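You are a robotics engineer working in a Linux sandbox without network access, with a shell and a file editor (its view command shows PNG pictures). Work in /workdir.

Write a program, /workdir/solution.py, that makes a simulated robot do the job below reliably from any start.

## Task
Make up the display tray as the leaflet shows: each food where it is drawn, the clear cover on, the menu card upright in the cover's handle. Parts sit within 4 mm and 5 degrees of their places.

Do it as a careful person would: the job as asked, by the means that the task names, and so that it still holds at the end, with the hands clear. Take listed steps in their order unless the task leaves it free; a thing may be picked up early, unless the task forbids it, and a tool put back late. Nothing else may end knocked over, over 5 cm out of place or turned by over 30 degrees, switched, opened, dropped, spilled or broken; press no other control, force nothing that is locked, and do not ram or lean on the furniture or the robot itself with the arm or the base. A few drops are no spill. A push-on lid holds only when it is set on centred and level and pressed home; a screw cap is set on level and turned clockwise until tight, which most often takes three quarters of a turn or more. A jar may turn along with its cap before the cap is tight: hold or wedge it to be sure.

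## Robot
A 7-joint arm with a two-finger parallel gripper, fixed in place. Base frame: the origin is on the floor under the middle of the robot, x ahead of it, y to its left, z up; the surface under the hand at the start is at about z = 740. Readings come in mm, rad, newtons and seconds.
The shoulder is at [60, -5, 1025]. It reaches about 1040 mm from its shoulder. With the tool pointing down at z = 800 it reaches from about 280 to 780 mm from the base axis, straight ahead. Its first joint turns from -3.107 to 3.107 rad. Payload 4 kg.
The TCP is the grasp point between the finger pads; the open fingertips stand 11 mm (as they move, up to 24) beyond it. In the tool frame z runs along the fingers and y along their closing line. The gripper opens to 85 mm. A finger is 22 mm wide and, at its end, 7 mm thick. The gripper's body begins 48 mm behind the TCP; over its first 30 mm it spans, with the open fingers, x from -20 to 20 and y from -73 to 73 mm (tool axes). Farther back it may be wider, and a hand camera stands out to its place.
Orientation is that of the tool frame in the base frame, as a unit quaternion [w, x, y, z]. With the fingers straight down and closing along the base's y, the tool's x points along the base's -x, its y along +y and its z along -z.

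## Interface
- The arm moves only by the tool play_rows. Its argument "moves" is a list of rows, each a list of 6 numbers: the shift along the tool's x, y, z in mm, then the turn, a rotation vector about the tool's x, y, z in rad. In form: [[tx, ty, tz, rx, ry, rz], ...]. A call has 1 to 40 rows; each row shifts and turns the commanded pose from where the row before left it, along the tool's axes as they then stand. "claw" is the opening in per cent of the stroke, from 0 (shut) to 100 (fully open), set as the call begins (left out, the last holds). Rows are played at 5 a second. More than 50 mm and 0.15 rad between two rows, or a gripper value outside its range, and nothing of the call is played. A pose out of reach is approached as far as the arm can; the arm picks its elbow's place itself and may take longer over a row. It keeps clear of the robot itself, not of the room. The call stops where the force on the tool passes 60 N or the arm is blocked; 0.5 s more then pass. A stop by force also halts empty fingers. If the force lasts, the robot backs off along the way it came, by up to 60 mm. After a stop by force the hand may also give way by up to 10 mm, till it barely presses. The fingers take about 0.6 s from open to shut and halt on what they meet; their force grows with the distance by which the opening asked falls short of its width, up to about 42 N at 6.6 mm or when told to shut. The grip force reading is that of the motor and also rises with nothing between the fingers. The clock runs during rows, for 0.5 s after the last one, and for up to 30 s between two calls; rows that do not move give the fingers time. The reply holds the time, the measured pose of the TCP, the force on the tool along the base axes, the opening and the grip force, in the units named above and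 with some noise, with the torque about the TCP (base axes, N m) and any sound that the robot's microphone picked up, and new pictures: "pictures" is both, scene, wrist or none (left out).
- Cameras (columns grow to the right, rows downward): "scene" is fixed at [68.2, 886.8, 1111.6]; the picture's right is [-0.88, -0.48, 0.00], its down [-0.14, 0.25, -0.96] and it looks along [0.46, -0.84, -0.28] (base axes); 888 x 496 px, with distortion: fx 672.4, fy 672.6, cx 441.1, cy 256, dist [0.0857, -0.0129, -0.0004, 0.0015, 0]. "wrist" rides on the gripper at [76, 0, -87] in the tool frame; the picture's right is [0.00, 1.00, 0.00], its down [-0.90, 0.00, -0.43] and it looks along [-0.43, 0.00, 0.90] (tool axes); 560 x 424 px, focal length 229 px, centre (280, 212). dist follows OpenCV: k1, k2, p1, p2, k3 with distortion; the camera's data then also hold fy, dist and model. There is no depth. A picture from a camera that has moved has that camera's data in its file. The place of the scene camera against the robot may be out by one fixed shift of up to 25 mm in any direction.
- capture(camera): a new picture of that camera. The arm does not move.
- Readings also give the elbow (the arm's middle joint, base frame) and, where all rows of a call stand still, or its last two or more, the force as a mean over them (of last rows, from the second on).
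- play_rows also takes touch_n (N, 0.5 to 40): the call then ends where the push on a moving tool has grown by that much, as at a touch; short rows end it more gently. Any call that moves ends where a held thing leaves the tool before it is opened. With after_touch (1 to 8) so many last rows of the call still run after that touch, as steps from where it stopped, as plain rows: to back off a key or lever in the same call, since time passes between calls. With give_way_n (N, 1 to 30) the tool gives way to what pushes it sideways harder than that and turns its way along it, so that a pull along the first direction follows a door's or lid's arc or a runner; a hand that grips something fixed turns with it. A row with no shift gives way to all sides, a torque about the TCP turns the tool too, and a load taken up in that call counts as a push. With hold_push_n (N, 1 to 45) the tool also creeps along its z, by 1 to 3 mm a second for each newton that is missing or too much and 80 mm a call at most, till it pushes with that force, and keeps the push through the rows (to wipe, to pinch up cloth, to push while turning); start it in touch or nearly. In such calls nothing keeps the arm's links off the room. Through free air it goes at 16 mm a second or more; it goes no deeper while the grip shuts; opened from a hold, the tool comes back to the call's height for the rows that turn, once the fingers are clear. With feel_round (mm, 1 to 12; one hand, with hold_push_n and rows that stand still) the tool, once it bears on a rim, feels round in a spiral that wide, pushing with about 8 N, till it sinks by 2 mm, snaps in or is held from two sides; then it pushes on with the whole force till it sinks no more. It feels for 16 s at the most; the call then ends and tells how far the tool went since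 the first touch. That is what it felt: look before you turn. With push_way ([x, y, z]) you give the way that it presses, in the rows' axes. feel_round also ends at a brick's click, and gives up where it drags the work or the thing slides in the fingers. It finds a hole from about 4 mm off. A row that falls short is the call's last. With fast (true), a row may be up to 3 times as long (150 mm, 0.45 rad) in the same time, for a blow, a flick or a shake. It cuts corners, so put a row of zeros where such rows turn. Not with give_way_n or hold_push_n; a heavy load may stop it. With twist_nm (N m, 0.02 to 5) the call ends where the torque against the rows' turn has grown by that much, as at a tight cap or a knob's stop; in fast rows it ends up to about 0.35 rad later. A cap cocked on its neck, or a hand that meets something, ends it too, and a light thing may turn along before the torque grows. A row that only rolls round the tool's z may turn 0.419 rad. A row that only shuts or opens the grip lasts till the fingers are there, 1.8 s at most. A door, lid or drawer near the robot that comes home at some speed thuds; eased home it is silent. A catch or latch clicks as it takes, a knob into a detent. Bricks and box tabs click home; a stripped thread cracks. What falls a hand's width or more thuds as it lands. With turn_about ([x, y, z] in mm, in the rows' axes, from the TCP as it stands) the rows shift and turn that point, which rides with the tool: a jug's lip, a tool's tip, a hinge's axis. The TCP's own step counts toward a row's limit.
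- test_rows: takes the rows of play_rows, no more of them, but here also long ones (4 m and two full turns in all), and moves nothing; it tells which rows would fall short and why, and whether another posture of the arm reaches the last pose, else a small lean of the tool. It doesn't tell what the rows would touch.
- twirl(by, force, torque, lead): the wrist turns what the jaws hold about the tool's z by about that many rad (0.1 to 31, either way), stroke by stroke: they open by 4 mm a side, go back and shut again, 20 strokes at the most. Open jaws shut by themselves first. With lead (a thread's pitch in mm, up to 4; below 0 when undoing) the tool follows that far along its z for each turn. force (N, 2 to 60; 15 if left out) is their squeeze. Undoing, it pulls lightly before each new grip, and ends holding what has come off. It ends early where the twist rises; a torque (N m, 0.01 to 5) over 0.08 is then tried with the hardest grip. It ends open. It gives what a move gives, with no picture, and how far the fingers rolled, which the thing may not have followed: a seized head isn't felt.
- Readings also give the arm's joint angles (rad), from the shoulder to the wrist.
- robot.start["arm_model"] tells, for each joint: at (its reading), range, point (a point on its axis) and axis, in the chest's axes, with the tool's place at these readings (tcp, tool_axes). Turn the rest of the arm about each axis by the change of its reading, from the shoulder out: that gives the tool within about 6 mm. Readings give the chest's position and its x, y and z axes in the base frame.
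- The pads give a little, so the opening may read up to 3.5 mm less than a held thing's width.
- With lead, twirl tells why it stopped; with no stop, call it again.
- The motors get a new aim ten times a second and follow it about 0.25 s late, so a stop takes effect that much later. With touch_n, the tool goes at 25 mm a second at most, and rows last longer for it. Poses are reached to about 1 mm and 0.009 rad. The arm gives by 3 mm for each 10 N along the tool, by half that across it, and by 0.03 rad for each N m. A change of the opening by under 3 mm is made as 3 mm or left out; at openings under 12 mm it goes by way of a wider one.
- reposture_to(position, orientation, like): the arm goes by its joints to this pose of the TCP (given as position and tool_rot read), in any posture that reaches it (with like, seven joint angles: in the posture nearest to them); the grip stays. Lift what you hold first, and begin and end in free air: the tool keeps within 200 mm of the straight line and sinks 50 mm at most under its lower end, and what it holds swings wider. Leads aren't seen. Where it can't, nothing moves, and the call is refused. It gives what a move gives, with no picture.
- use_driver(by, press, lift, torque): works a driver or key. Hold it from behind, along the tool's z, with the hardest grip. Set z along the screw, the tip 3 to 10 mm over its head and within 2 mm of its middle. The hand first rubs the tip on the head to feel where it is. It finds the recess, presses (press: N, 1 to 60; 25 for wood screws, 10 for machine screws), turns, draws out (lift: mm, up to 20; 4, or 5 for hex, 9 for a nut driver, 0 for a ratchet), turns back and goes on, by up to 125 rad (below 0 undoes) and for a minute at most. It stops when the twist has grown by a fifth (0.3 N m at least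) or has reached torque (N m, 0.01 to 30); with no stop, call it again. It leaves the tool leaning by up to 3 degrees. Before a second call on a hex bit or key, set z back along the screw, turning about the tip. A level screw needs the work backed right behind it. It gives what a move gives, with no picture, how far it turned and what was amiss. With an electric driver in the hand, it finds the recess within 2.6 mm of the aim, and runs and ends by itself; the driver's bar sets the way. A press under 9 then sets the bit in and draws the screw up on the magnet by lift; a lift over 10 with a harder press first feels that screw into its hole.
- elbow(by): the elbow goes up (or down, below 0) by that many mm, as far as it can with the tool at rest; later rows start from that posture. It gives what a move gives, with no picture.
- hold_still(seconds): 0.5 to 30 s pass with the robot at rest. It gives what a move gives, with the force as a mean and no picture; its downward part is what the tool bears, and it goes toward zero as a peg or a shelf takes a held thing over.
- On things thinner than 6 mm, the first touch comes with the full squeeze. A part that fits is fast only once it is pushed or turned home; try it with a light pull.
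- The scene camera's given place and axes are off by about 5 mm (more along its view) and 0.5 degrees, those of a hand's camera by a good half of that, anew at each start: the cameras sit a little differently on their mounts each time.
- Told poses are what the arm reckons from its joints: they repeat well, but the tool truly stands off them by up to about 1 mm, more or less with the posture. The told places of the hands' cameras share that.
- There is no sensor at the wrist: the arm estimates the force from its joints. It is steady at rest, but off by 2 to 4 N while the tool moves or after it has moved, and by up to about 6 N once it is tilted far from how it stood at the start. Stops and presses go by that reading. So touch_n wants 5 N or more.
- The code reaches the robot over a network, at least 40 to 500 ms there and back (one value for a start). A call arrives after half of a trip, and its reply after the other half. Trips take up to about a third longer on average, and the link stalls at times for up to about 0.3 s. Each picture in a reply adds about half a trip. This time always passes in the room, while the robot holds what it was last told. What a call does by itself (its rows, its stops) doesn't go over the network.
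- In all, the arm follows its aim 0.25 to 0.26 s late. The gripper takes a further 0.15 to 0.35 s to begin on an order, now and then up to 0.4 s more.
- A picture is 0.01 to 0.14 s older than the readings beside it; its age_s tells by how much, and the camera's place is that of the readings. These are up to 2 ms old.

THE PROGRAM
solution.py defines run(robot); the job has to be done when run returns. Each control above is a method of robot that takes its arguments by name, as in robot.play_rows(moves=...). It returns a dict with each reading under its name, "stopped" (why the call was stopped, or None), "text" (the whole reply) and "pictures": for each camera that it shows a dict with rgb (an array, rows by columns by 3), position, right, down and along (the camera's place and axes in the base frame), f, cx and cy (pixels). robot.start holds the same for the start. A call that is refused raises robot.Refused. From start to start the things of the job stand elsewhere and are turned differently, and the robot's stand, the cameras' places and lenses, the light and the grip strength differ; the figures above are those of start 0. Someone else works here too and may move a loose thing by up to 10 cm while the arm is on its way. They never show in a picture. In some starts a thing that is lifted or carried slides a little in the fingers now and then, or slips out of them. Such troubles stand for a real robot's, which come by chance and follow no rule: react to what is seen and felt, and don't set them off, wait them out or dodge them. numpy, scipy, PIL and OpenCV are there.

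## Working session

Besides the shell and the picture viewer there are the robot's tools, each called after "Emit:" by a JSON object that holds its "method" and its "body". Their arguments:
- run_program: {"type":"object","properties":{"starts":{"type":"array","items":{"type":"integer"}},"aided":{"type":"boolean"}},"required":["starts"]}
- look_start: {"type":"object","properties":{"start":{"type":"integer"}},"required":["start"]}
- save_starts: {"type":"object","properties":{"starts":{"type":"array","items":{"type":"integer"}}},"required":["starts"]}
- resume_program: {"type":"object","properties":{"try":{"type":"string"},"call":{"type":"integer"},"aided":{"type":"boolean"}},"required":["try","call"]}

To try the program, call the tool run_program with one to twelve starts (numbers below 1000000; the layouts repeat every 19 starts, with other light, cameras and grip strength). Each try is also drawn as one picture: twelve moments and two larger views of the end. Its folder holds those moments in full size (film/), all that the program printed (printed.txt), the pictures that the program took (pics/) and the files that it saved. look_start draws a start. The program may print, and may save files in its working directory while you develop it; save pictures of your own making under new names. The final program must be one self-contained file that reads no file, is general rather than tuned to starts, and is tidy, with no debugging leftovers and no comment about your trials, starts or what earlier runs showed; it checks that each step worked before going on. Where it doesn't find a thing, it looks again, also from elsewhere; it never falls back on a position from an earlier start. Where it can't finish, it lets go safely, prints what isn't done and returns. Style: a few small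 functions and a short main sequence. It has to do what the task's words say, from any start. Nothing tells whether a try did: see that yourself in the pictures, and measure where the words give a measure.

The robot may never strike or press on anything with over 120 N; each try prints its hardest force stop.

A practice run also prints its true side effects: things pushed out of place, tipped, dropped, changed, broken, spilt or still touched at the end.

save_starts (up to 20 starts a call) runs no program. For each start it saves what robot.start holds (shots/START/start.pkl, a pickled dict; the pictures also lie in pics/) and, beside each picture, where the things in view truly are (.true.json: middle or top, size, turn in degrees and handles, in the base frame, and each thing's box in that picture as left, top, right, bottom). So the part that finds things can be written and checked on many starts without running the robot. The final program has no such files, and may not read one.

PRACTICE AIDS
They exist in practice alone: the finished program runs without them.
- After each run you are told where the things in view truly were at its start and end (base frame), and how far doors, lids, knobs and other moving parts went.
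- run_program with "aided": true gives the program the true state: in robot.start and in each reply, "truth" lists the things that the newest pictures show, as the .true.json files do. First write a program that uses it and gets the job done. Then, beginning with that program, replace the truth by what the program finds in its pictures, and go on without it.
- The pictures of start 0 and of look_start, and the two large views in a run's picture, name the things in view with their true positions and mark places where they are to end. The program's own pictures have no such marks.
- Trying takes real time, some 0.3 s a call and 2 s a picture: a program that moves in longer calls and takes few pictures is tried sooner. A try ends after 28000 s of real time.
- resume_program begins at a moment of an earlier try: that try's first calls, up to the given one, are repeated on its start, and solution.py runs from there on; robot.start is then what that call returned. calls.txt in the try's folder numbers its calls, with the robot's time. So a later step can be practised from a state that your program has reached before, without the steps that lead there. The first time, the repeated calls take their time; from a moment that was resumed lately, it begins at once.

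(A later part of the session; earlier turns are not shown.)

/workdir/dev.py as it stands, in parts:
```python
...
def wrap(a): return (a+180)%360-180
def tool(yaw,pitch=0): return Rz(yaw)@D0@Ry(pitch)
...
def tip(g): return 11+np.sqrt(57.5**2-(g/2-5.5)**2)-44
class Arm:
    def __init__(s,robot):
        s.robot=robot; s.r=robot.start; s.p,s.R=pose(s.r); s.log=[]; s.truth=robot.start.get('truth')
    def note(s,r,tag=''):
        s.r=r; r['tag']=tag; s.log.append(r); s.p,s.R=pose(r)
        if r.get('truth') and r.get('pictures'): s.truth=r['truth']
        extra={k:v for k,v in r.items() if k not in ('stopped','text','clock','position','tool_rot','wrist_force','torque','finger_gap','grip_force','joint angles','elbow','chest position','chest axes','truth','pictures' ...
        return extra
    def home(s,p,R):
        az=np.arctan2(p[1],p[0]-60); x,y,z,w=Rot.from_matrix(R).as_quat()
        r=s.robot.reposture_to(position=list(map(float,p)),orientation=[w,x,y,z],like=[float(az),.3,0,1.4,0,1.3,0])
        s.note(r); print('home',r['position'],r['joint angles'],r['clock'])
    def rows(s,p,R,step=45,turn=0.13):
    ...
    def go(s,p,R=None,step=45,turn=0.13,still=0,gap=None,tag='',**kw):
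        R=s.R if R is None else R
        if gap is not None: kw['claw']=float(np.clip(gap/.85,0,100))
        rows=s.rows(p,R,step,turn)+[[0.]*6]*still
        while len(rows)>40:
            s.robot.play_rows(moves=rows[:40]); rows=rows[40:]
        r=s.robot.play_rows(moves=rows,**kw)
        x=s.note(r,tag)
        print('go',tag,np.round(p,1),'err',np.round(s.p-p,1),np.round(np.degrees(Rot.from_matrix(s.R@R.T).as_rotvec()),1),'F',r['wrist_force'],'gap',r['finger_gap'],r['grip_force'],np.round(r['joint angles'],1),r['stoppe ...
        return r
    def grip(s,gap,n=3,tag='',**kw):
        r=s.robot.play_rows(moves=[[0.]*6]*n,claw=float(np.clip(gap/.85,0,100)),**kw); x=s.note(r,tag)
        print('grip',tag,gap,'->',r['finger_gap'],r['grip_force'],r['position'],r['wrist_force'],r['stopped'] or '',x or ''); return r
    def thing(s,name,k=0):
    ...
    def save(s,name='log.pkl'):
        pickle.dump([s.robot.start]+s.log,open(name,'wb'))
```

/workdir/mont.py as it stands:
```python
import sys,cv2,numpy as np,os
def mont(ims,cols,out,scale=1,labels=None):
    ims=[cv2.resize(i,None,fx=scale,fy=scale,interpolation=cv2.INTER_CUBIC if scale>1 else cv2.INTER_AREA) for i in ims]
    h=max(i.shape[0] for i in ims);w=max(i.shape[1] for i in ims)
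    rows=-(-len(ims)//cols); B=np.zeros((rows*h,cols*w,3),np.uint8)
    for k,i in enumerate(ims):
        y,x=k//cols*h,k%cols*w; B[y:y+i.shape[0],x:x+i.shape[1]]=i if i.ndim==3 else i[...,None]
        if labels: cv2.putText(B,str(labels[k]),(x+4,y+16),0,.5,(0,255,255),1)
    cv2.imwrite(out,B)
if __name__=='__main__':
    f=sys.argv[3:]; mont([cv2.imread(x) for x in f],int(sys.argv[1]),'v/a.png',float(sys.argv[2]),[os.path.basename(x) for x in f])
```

View /workdir/v/a.png

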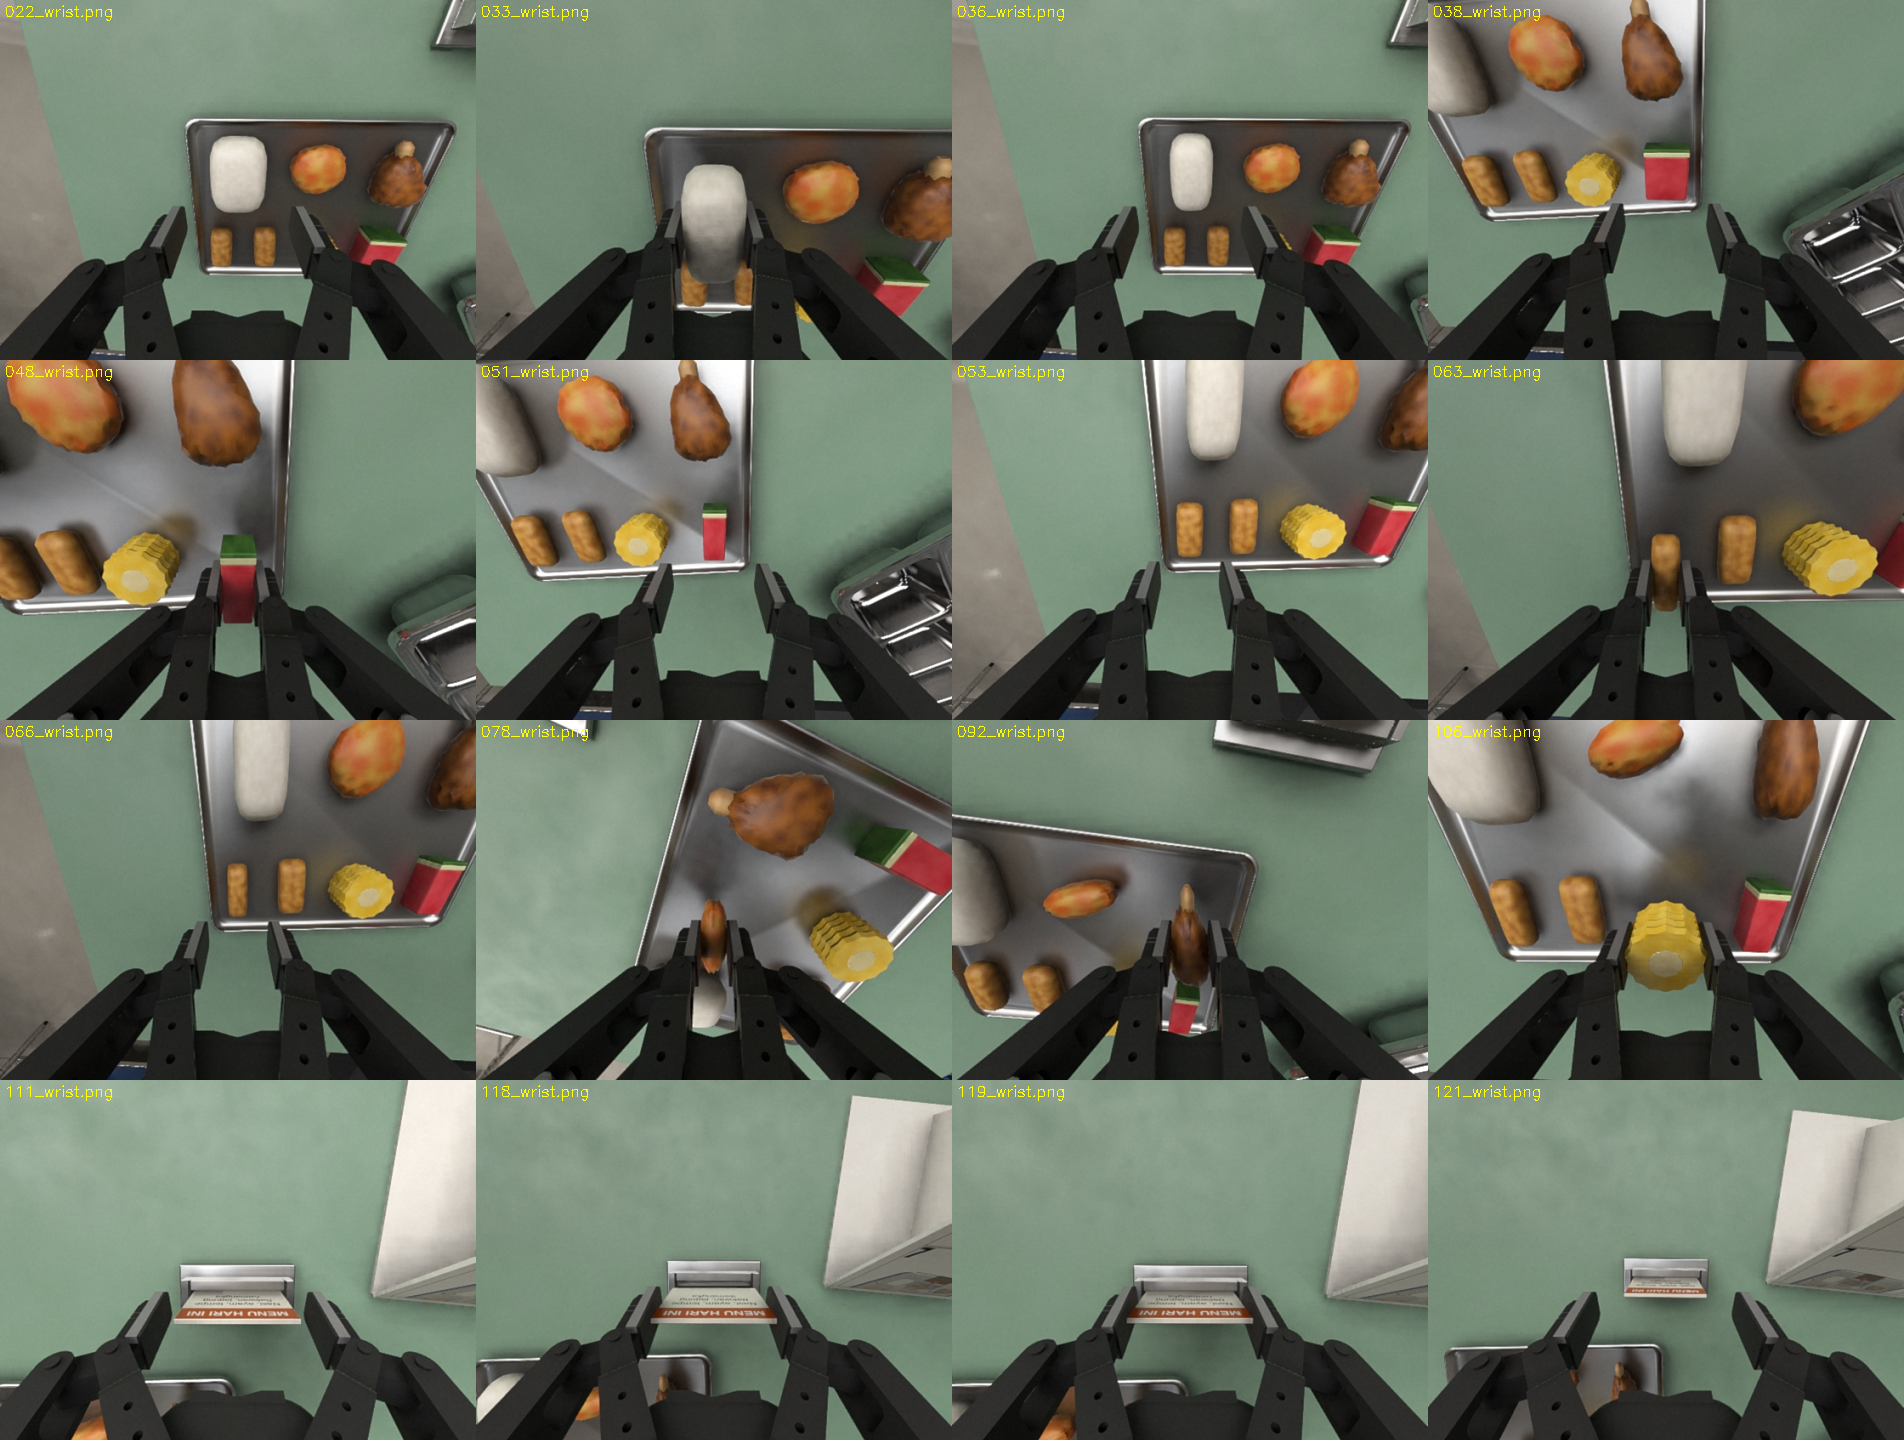

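```bash
cd /workdir; python3 - <<'EOF'
s=open('dev.py').read()
s=s.replace("""        x=s.note(r,tag)
        print('go',tag,np.round(p,1),'err',np.round(s.p-p,1),np.round(np.degrees(Rot.from_matrix(s.R@R.T).as_rotvec()),1),'F',r['wrist_force'],'gap',r['finger_gap'],r['grip_force'],np.round(r['joint angles'],1),r['stopped'] or '',x or '')
""","""        x=s.note(r,tag); x.pop('mean force',0)
        if s.loud or x or r['stopped']: print('go',tag,np.round(p,1),'err',np.round(s.p-p,1),np.round(np.degrees(Rot.from_matrix(s.R@R.T).as_rotvec()),1),'F',r['wrist_force'],'gap',r['finger_gap'],r['grip_force'],np.round(r['joint angles'],1),r['stopped'] or '',x or '')
        if not r['stopped'] and np.linalg.norm(s.p-p)<5: s.p,s.R=np.array(p,float),R
""")
s=s.replace("""        r=s.robot.play_rows(moves=[[0.]*6]*n,claw=float(np.clip(gap/.85,0,100)),**kw); x=s.note(r,tag)
""","""        keep=s.p,s.R
        r=s.robot.play_rows(moves=[[0.]*6]*n,claw=float(np.clip(gap/.85,0,100)),**kw); x=s.note(r,tag); x.pop('mean force',0)
        if not r['stopped']: s.p,s.R=keep
""")
s=s.replace("s.note(r); print('home'","s.note(r); s.p,s.R=np.array(p,float),R; print('home'")
s=s.replace("class Arm:\n","class Arm:\n    loud=True\n")
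s+='''
CAM=np.array([76.,0,-87])
def view(target,dist,yaw,pitch,row=18):
    """TCP pose with the target `row` degrees above the picture's middle."""
    R=tool(yaw,pitch); a=np.radians(25.5-row)
    return np.array(target,float)-R@(CAM+dist*np.array([-np.sin(a),0,np.cos(a)])),R
def reach(p,R): return np.linalg.norm(p-309.5*R[:,2]-[60,0,1025])
'''
open('dev.py','w').write(s)
EOF
cat > solution.py <<'EOF'
import sys; sys.path.insert(0,'/workdir')
from dev import *
def run(robot):
    a=Arm(robot); a.loud=False
    T={}
    for t in a.truth: T.setdefault(t['name'],(np.array(t['centre']),t['yaw']))
    a.home([500,0,1050],tool(0,20))
    def shot(tag,c,d,yaw,pitch,row=18):
        p,R=view(c,d,yaw,pitch,row); w=p-309.5*R[:,2]
        az=np.degrees(np.arctan2(w[1],w[0]-60))
        if not 300<reach(p,R)<722 or abs(wrap(yaw-az))>155 or p[2]<835 or np.hypot(w[0]-60,w[1])<220: return
        a.go(p,R,tag=tag,still=1,pictures='wrist')
    for yaw in (-130,-90,-45,0,45,90,130):
        shot('tray',T['display tray'][0],290,yaw,8)
        shot('tray',T['display tray'][0],250,yaw,-15 if abs(yaw)>80 else 30)
    a.go([550,0,1000],tool(0,10))
    for yaw in (-130,-90,-45,0,45,90,130):
        shot('leaf',[740,-48,760],330,yaw,15)
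    for yaw in (-170,-130,-90,-45,0,45,90):
        shot('cover',T['clear tray cover'][0],280,yaw,8)
        shot('cover',T['clear tray cover'][0]+[0,0,36],170,yaw,35,5)
    a.go([550,0,1000],tool(0,10))
    for yaw in (-90,-45,0,45,90,135,170):
        for c in ([515,330,760],[615,350,760],[550,460,760]):
            shot('food',c,200,yaw,8)
            shot('food',c,210,yaw,-20,0)
    a.go([600,250,1000],tool(0,10))
    for yaw in (-60,-30,0,30,60):
        shot('card',T['menu card'][0],200,yaw,25)
    a.save()
EOF
```

```text
(no output)
```

Emit:
{"method": "run_program", "body": {"starts": [0], "aided": true}}

```text
start 0: the program ran to its end; ended at 184 s after 65 calls; force stops 0; side effects: none; picture: runs/006_start0/film.png
truly, at the start (base frame, mm): display tray middle [442.0, -10.0, 763.0], turned -46.0 degrees; rice block middle [604.0, 473.0, 763.0], turned 8.0 degrees; vegetable fritter middle [618.0, 392.0, 755.0], turned -62.0 degrees; fried chicken piece middle [624.0, 311.0, 759.0], turned 15.0 degrees; tempeh finger middle [498.0, 479.0, 753.0], turned 6.0 degrees; tempeh finger middle [507.0, 426.0, 753.0], turned 11.0 degrees; corn round middle [513.0, 362.0, 761.0], turned -82.0 degrees; watermelon block middle [525.0, 291.0, 757.0], turned -86.0 degrees; clear tray cover middle [556.0, -341.0, 776.0], turned -94.0 degrees; menu card middle [761.0, 279.0, 778.0], turned -84.0 degrees; leaflet middle [866.0, -48.0, 873.0], turned -89.0 degrees
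truly, at the end (base frame, mm): display tray middle [442.0, -10.0, 763.0], turned -46.0 degrees; rice block middle [604.0, 473.0, 763.0], turned 8.0 degrees; vegetable fritter middle [618.0, 392.0, 755.0], turned -62.0 degrees; fried chicken piece middle [624.0, 311.0, 759.0], turned 15.0 degrees; tempeh finger middle [498.0, 479.0, 753.0], turned 6.0 degrees; tempeh finger middle [507.0, 426.0, 753.0], turned 11.0 degrees; corn round middle [513.0, 362.0, 761.0], turned -82.0 degrees; watermelon block middle [525.0, 291.0, 757.0], turned -86.0 degrees; clear tray cover middle [556.0, -341.0, 776.0], turned -94.0 degrees; menu card middle [761.0, 279.0, 778.0], turned -84.0 degrees; card stand middle [762.0, 280.0, 751.0], turned 6.0 degrees; portion pan middle [562.0, 389.0, 746.0], turned -82.0 degrees; leaflet middle [866.0, -48.0, 873.0], turned -89.0 degrees
home [499.7, -0.6, 1050.1] [-0.052, 0.089, -0.051, 1.817, 0.003, 0.887, -0.002] 7.9
```

```bash
cd /workdir; cat > off.py <<'EOF'
import pickle,numpy as np,cv2,glob
from scipy.spatial.transform import Rotation as Rot
from mont import mont
np.set_printoptions(suppress=True,precision=2,linewidth=160)
def load(run):
    return pickle.load(open(glob.glob(f'/workdir/runs/{run}*/log.pkl')[0],'rb'))
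def pics(L,tag=None):
    return [r['pictures']['wrist'] for r in L if r.get('pictures') and 'wrist' in r['pictures'] and (tag is None or r.get('tag')==tag)]
def axes(d,cal=np.zeros(6)):
    R=np.array([d['right'],d['down'],d['along']]).T
    u,_,vt=np.linalg.svd(R);R=u@vt
    return d['position']+R@cal[:3], R@Rot.from_rotvec(cal[3:6]).as_matrix()
def proj(d,X,cal=np.zeros(6)):
    c,R=axes(d,cal); x=(X-c)@R
    return x[...,:2]/x[...,2:]*d['f']+[d['cx']-.5,d['cy']-.5]
def ortho(d,c,yaw,z,W,H,S,cal=np.zeros(6)):
    """top view in the thing's frame: x right, y up"""
    a=np.radians(yaw); u,v=np.meshgrid((np.arange(int(W*S))+.5)/S-W/2,H/2-(np.arange(int(H*S))+.5)/S)
    X=np.stack([c[0]+u*np.cos(a)-v*np.sin(a),c[1]+u*np.sin(a)+v*np.cos(a),z+0*u],-1)
    q=proj(d,X,cal).astype(np.float32)
    return cv2.remap(np.ascontiguousarray(d['rgb'][...,::-1]),q[...,0],q[...,1],cv2.INTER_CUBIC)
EOF
python3 - <<'EOF'
from off import *
L=load('006')
import collections; print(collections.Counter(r.get('tag') for r in L))
P=pics(L,'tray')+pics(L,'cover')
mont([p['rgb'][...,::-1] for p in P[:20]],4,'v/a.png',.85)
EOF
```

```text
Counter({'food': 31, 'tray': 12, 'cover': 11, '': 4, 'card': 4, 'leaf': 3, None: 1})
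```

View /workdir/v/a.png

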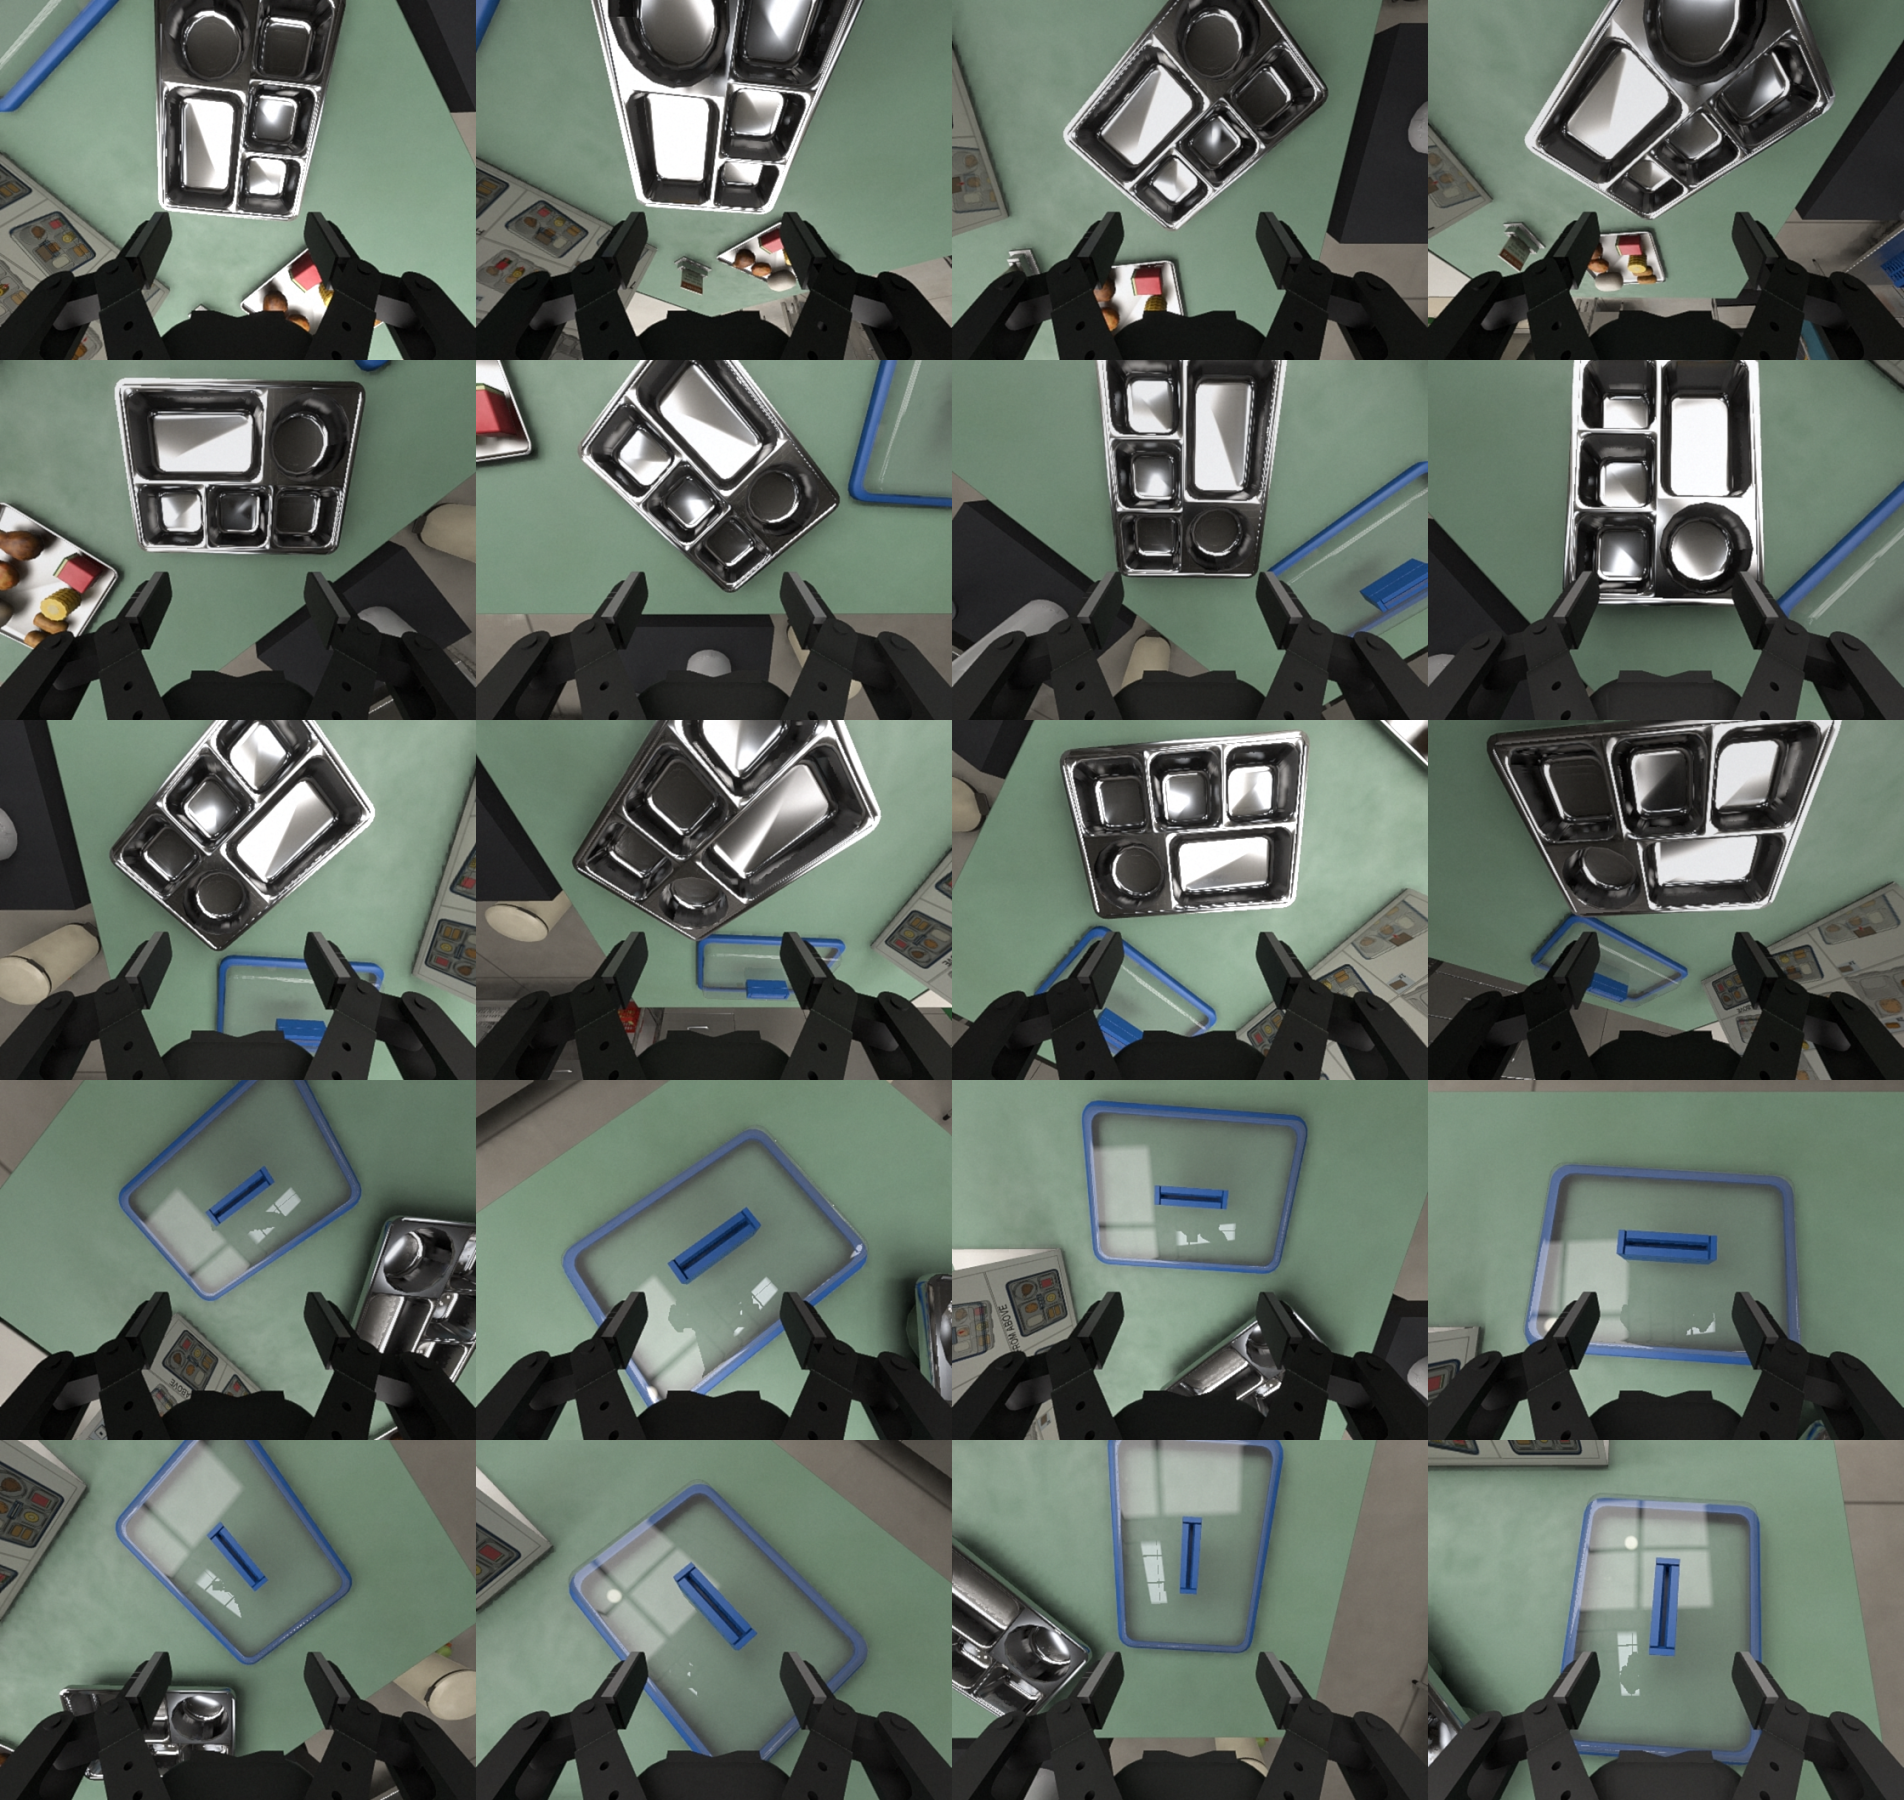

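```bash
cd /workdir; cat > ba.py <<'EOF'
from off import *
from scipy.optimize import least_squares
L=load('006'); P=pics(L)[1:]+pics(load('003'))[2:12:2]
s=cv2.SIFT_create(contrastThreshold=0.015); F=[]
for d in P:
    g=cv2.resize(cv2.cvtColor(d['rgb'],cv2.COLOR_RGB2GRAY),None,fx=2,fy=2,interpolation=cv2.INTER_CUBIC)
    k,e=s.detectAndCompute(g,None); F.append(((np.array([x.pt for x in k])+.5-.25)/2-.5,e))
def rays(d,uv): return np.c_[(uv-[d['cx']-.5,d['cy']-.5])/d['f'],np.ones(len(uv))]
pairs=[]
def epi(i,j,a,b,cal,fs=1):
    c1,R1=axes(P[i],cal);c2,R2=axes(P[j],cal)
    r1=(a*[fs,fs,1])@R1.T;r2=(b*[fs,fs,1])@R2.T;t=c2-c1
    n1=np.cross(t,r1);n2=np.cross(t,r2)
    return (n1*r2).sum(1)/np.sqrt((n1**2).sum(1)+(n2**2).sum(1))*229
for i in range(len(P)):
  for j in range(i+1,len(P)):
    if np.linalg.norm(P[i]['position']-P[j]['position'])>450: continue
    m=[a for a,b in cv2.BFMatcher().knnMatch(F[i][1],F[j][1],k=2) if a.distance<.65*b.distance]
    if len(m)<5: continue
    a=F[i][0][[x.queryIdx for x in m]];b=F[j][0][[x.trainIdx for x in m]]
    k=np.linalg.norm(a-b,axis=1)>3
    a,b=rays(P[i],a[k]),rays(P[j],b[k])
    k=abs(epi(i,j,a,b,np.zeros(6)))<6
    if k.sum()>=5: pairs.append((i,j,a[k][:60],b[k][:60]))
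print(len(pairs),sum(len(p[2]) for p in pairs))
for n in (6,7):
    f=lambda x:np.concatenate([epi(*p,x[:6],1+(x[6] if n==7 else 0)) for p in pairs])
    r=least_squares(f,np.zeros(n),loss='cauchy',f_scale=.3,x_scale=[1,1,1,.004,.004,.004,.004][:n])
    print(r.x[:3],np.degrees(r.x[3:6]),r.x[6:]*100,np.median(abs(r.fun)),np.median(abs(f(np.zeros(n)))))
    if n==6: np.save('cal0.npy',r.x)
EOF
time python3 ba.py; python3 - <<'EOF'
from off import *
cal=np.load('cal0.npy');L=load('006')
P=pics(L,'tray')
out=[]
for z in (786,743):
    ims=np.array([ortho(d,[442,-10],-46-90,z,330,250,3,cal) for d in P]).astype(float)
    G=[]
    for im in ims:
        g=np.log(im.mean(2)+20); G.append(np.hypot(cv2.Sobel(g,-1,1,0),cv2.Sobel(g,-1,0,1)))
    out.append(np.median(ims,0).astype(np.uint8)); g=np.median(G,0); out.append(np.clip(g*255/np.percentile(g,99.5),0,255).astype(np.uint8))
mont(out,2,'v/a.png')
EOF
```

```text
392 9489
[ 0.07 -0.11 -2.75] [-0.13 -0.06 -0.06] [] 0.2555103476469731 0.46361486053476936
[ 0.29 -0.22 -1.81] [-0.13 -0.1  -0.08] [0.32] 0.25389041847349386 0.46361486053476936
real	1m12.286s
user	2m6.434s
sys	0m1.536s
```

View /workdir/v/a.png

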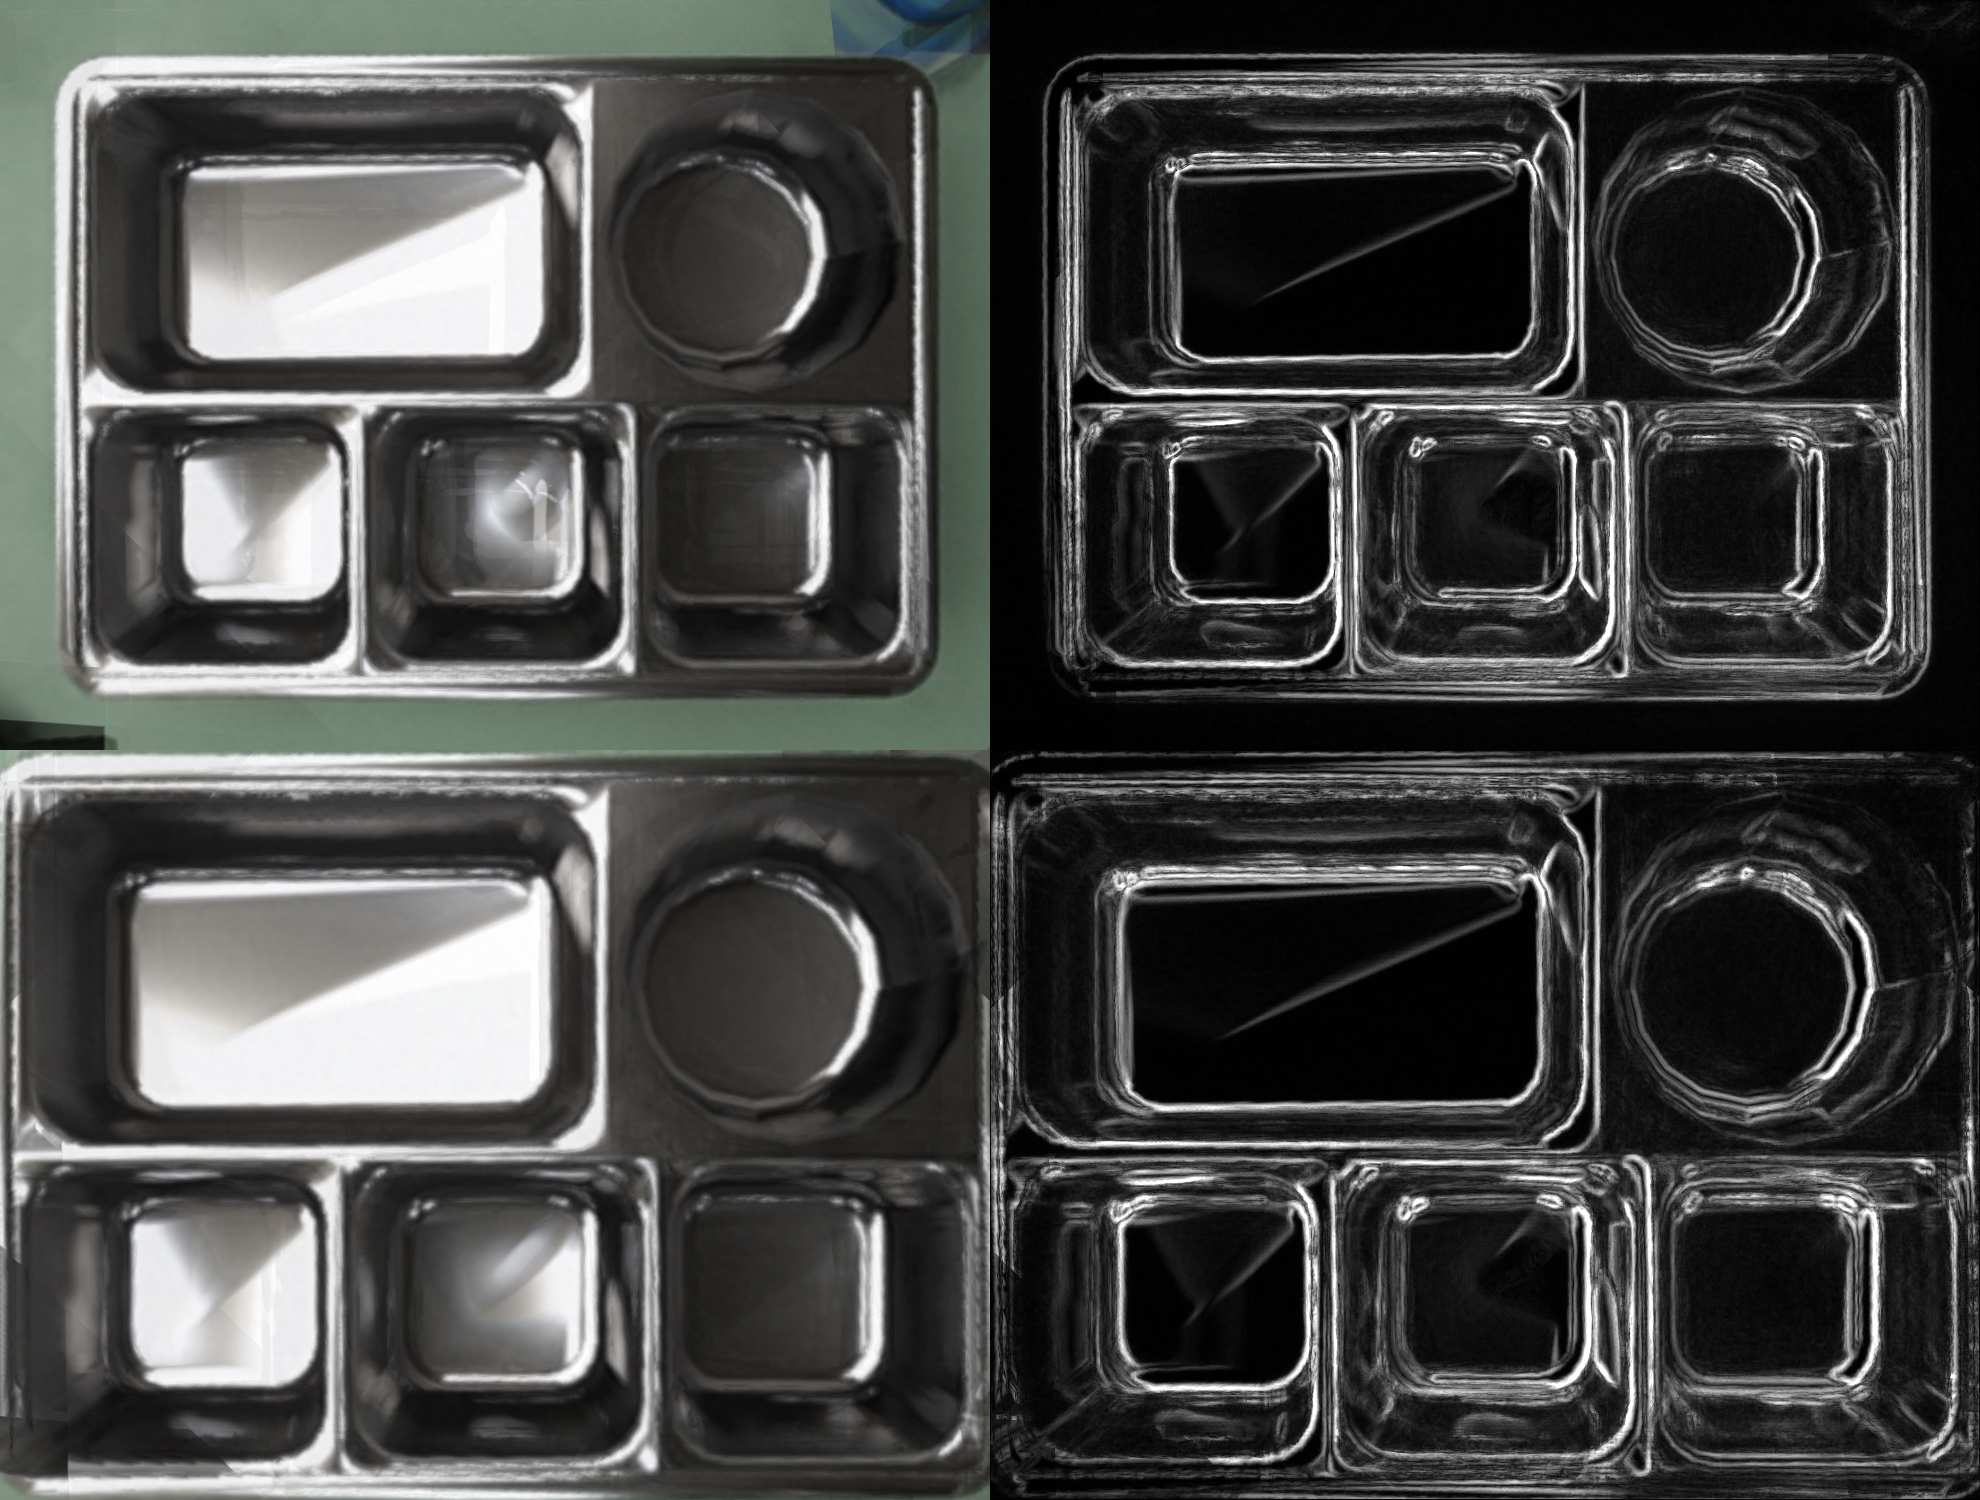

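```bash
cd /workdir; python3 - <<'EOF'
from off import *
cal=np.load('cal0.npy');L=load('006')
P=pics(L,'cover')
out=[]
for z in (745,):
    ims=np.array([ortho(d,[556,-341],-94-90,z,330,250,3,cal) for d in P]).astype(float)
    out.append(np.median(ims,0).astype(np.uint8))
ims=np.array([ortho(d,[556,-341],-94-90,812,110,83,9,cal) for d in P]).astype(float)
out.append(np.clip(np.median(ims,0)*1.5,0,255).astype(np.uint8))
out.append(cv2.resize(cv2.imread('shots/1/pics/000_scene.png')[300:470,430:760],None,fx=3,fy=3,interpolation=cv2.INTER_CUBIC))
out.append(cv2.resize(cv2.imread('shots/10/pics/000_scene.png')[310:496,320:650],None,fx=3,fy=3,interpolation=cv2.INTER_CUBIC))
mont(out,2,'v/a.png')
P=pics(L,'food')
out=[]
for name,c,yaw in [('rice',[604,473,763],8),('fritter',[618,392,755],-62),('chick',[624,311,759],15),('temp',[498,479,753],6),('corn',[513,362,761],-82),('melon',[525,291,757],-86)]:
    ang=[]
    for d in P:
        v=np.array(c)-d['position']; q=proj(d,np.array(c,float))
        ang.append(np.degrees(np.arccos(-v[2]/np.linalg.norm(v))) if 40<q[1]<215 and 40<q[0]<520 else 999)
    o=[i for i in np.argsort(ang) if ang[i]<99]
    for i in [o[0],o[1],o[len(o)//2],o[-2],o[-1]]: out.append(ortho(P[i],c,yaw,c[2],100,75,3.8,cal))
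mont(out,5,'v/b.png')
EOF
```

```text
(no output)
```

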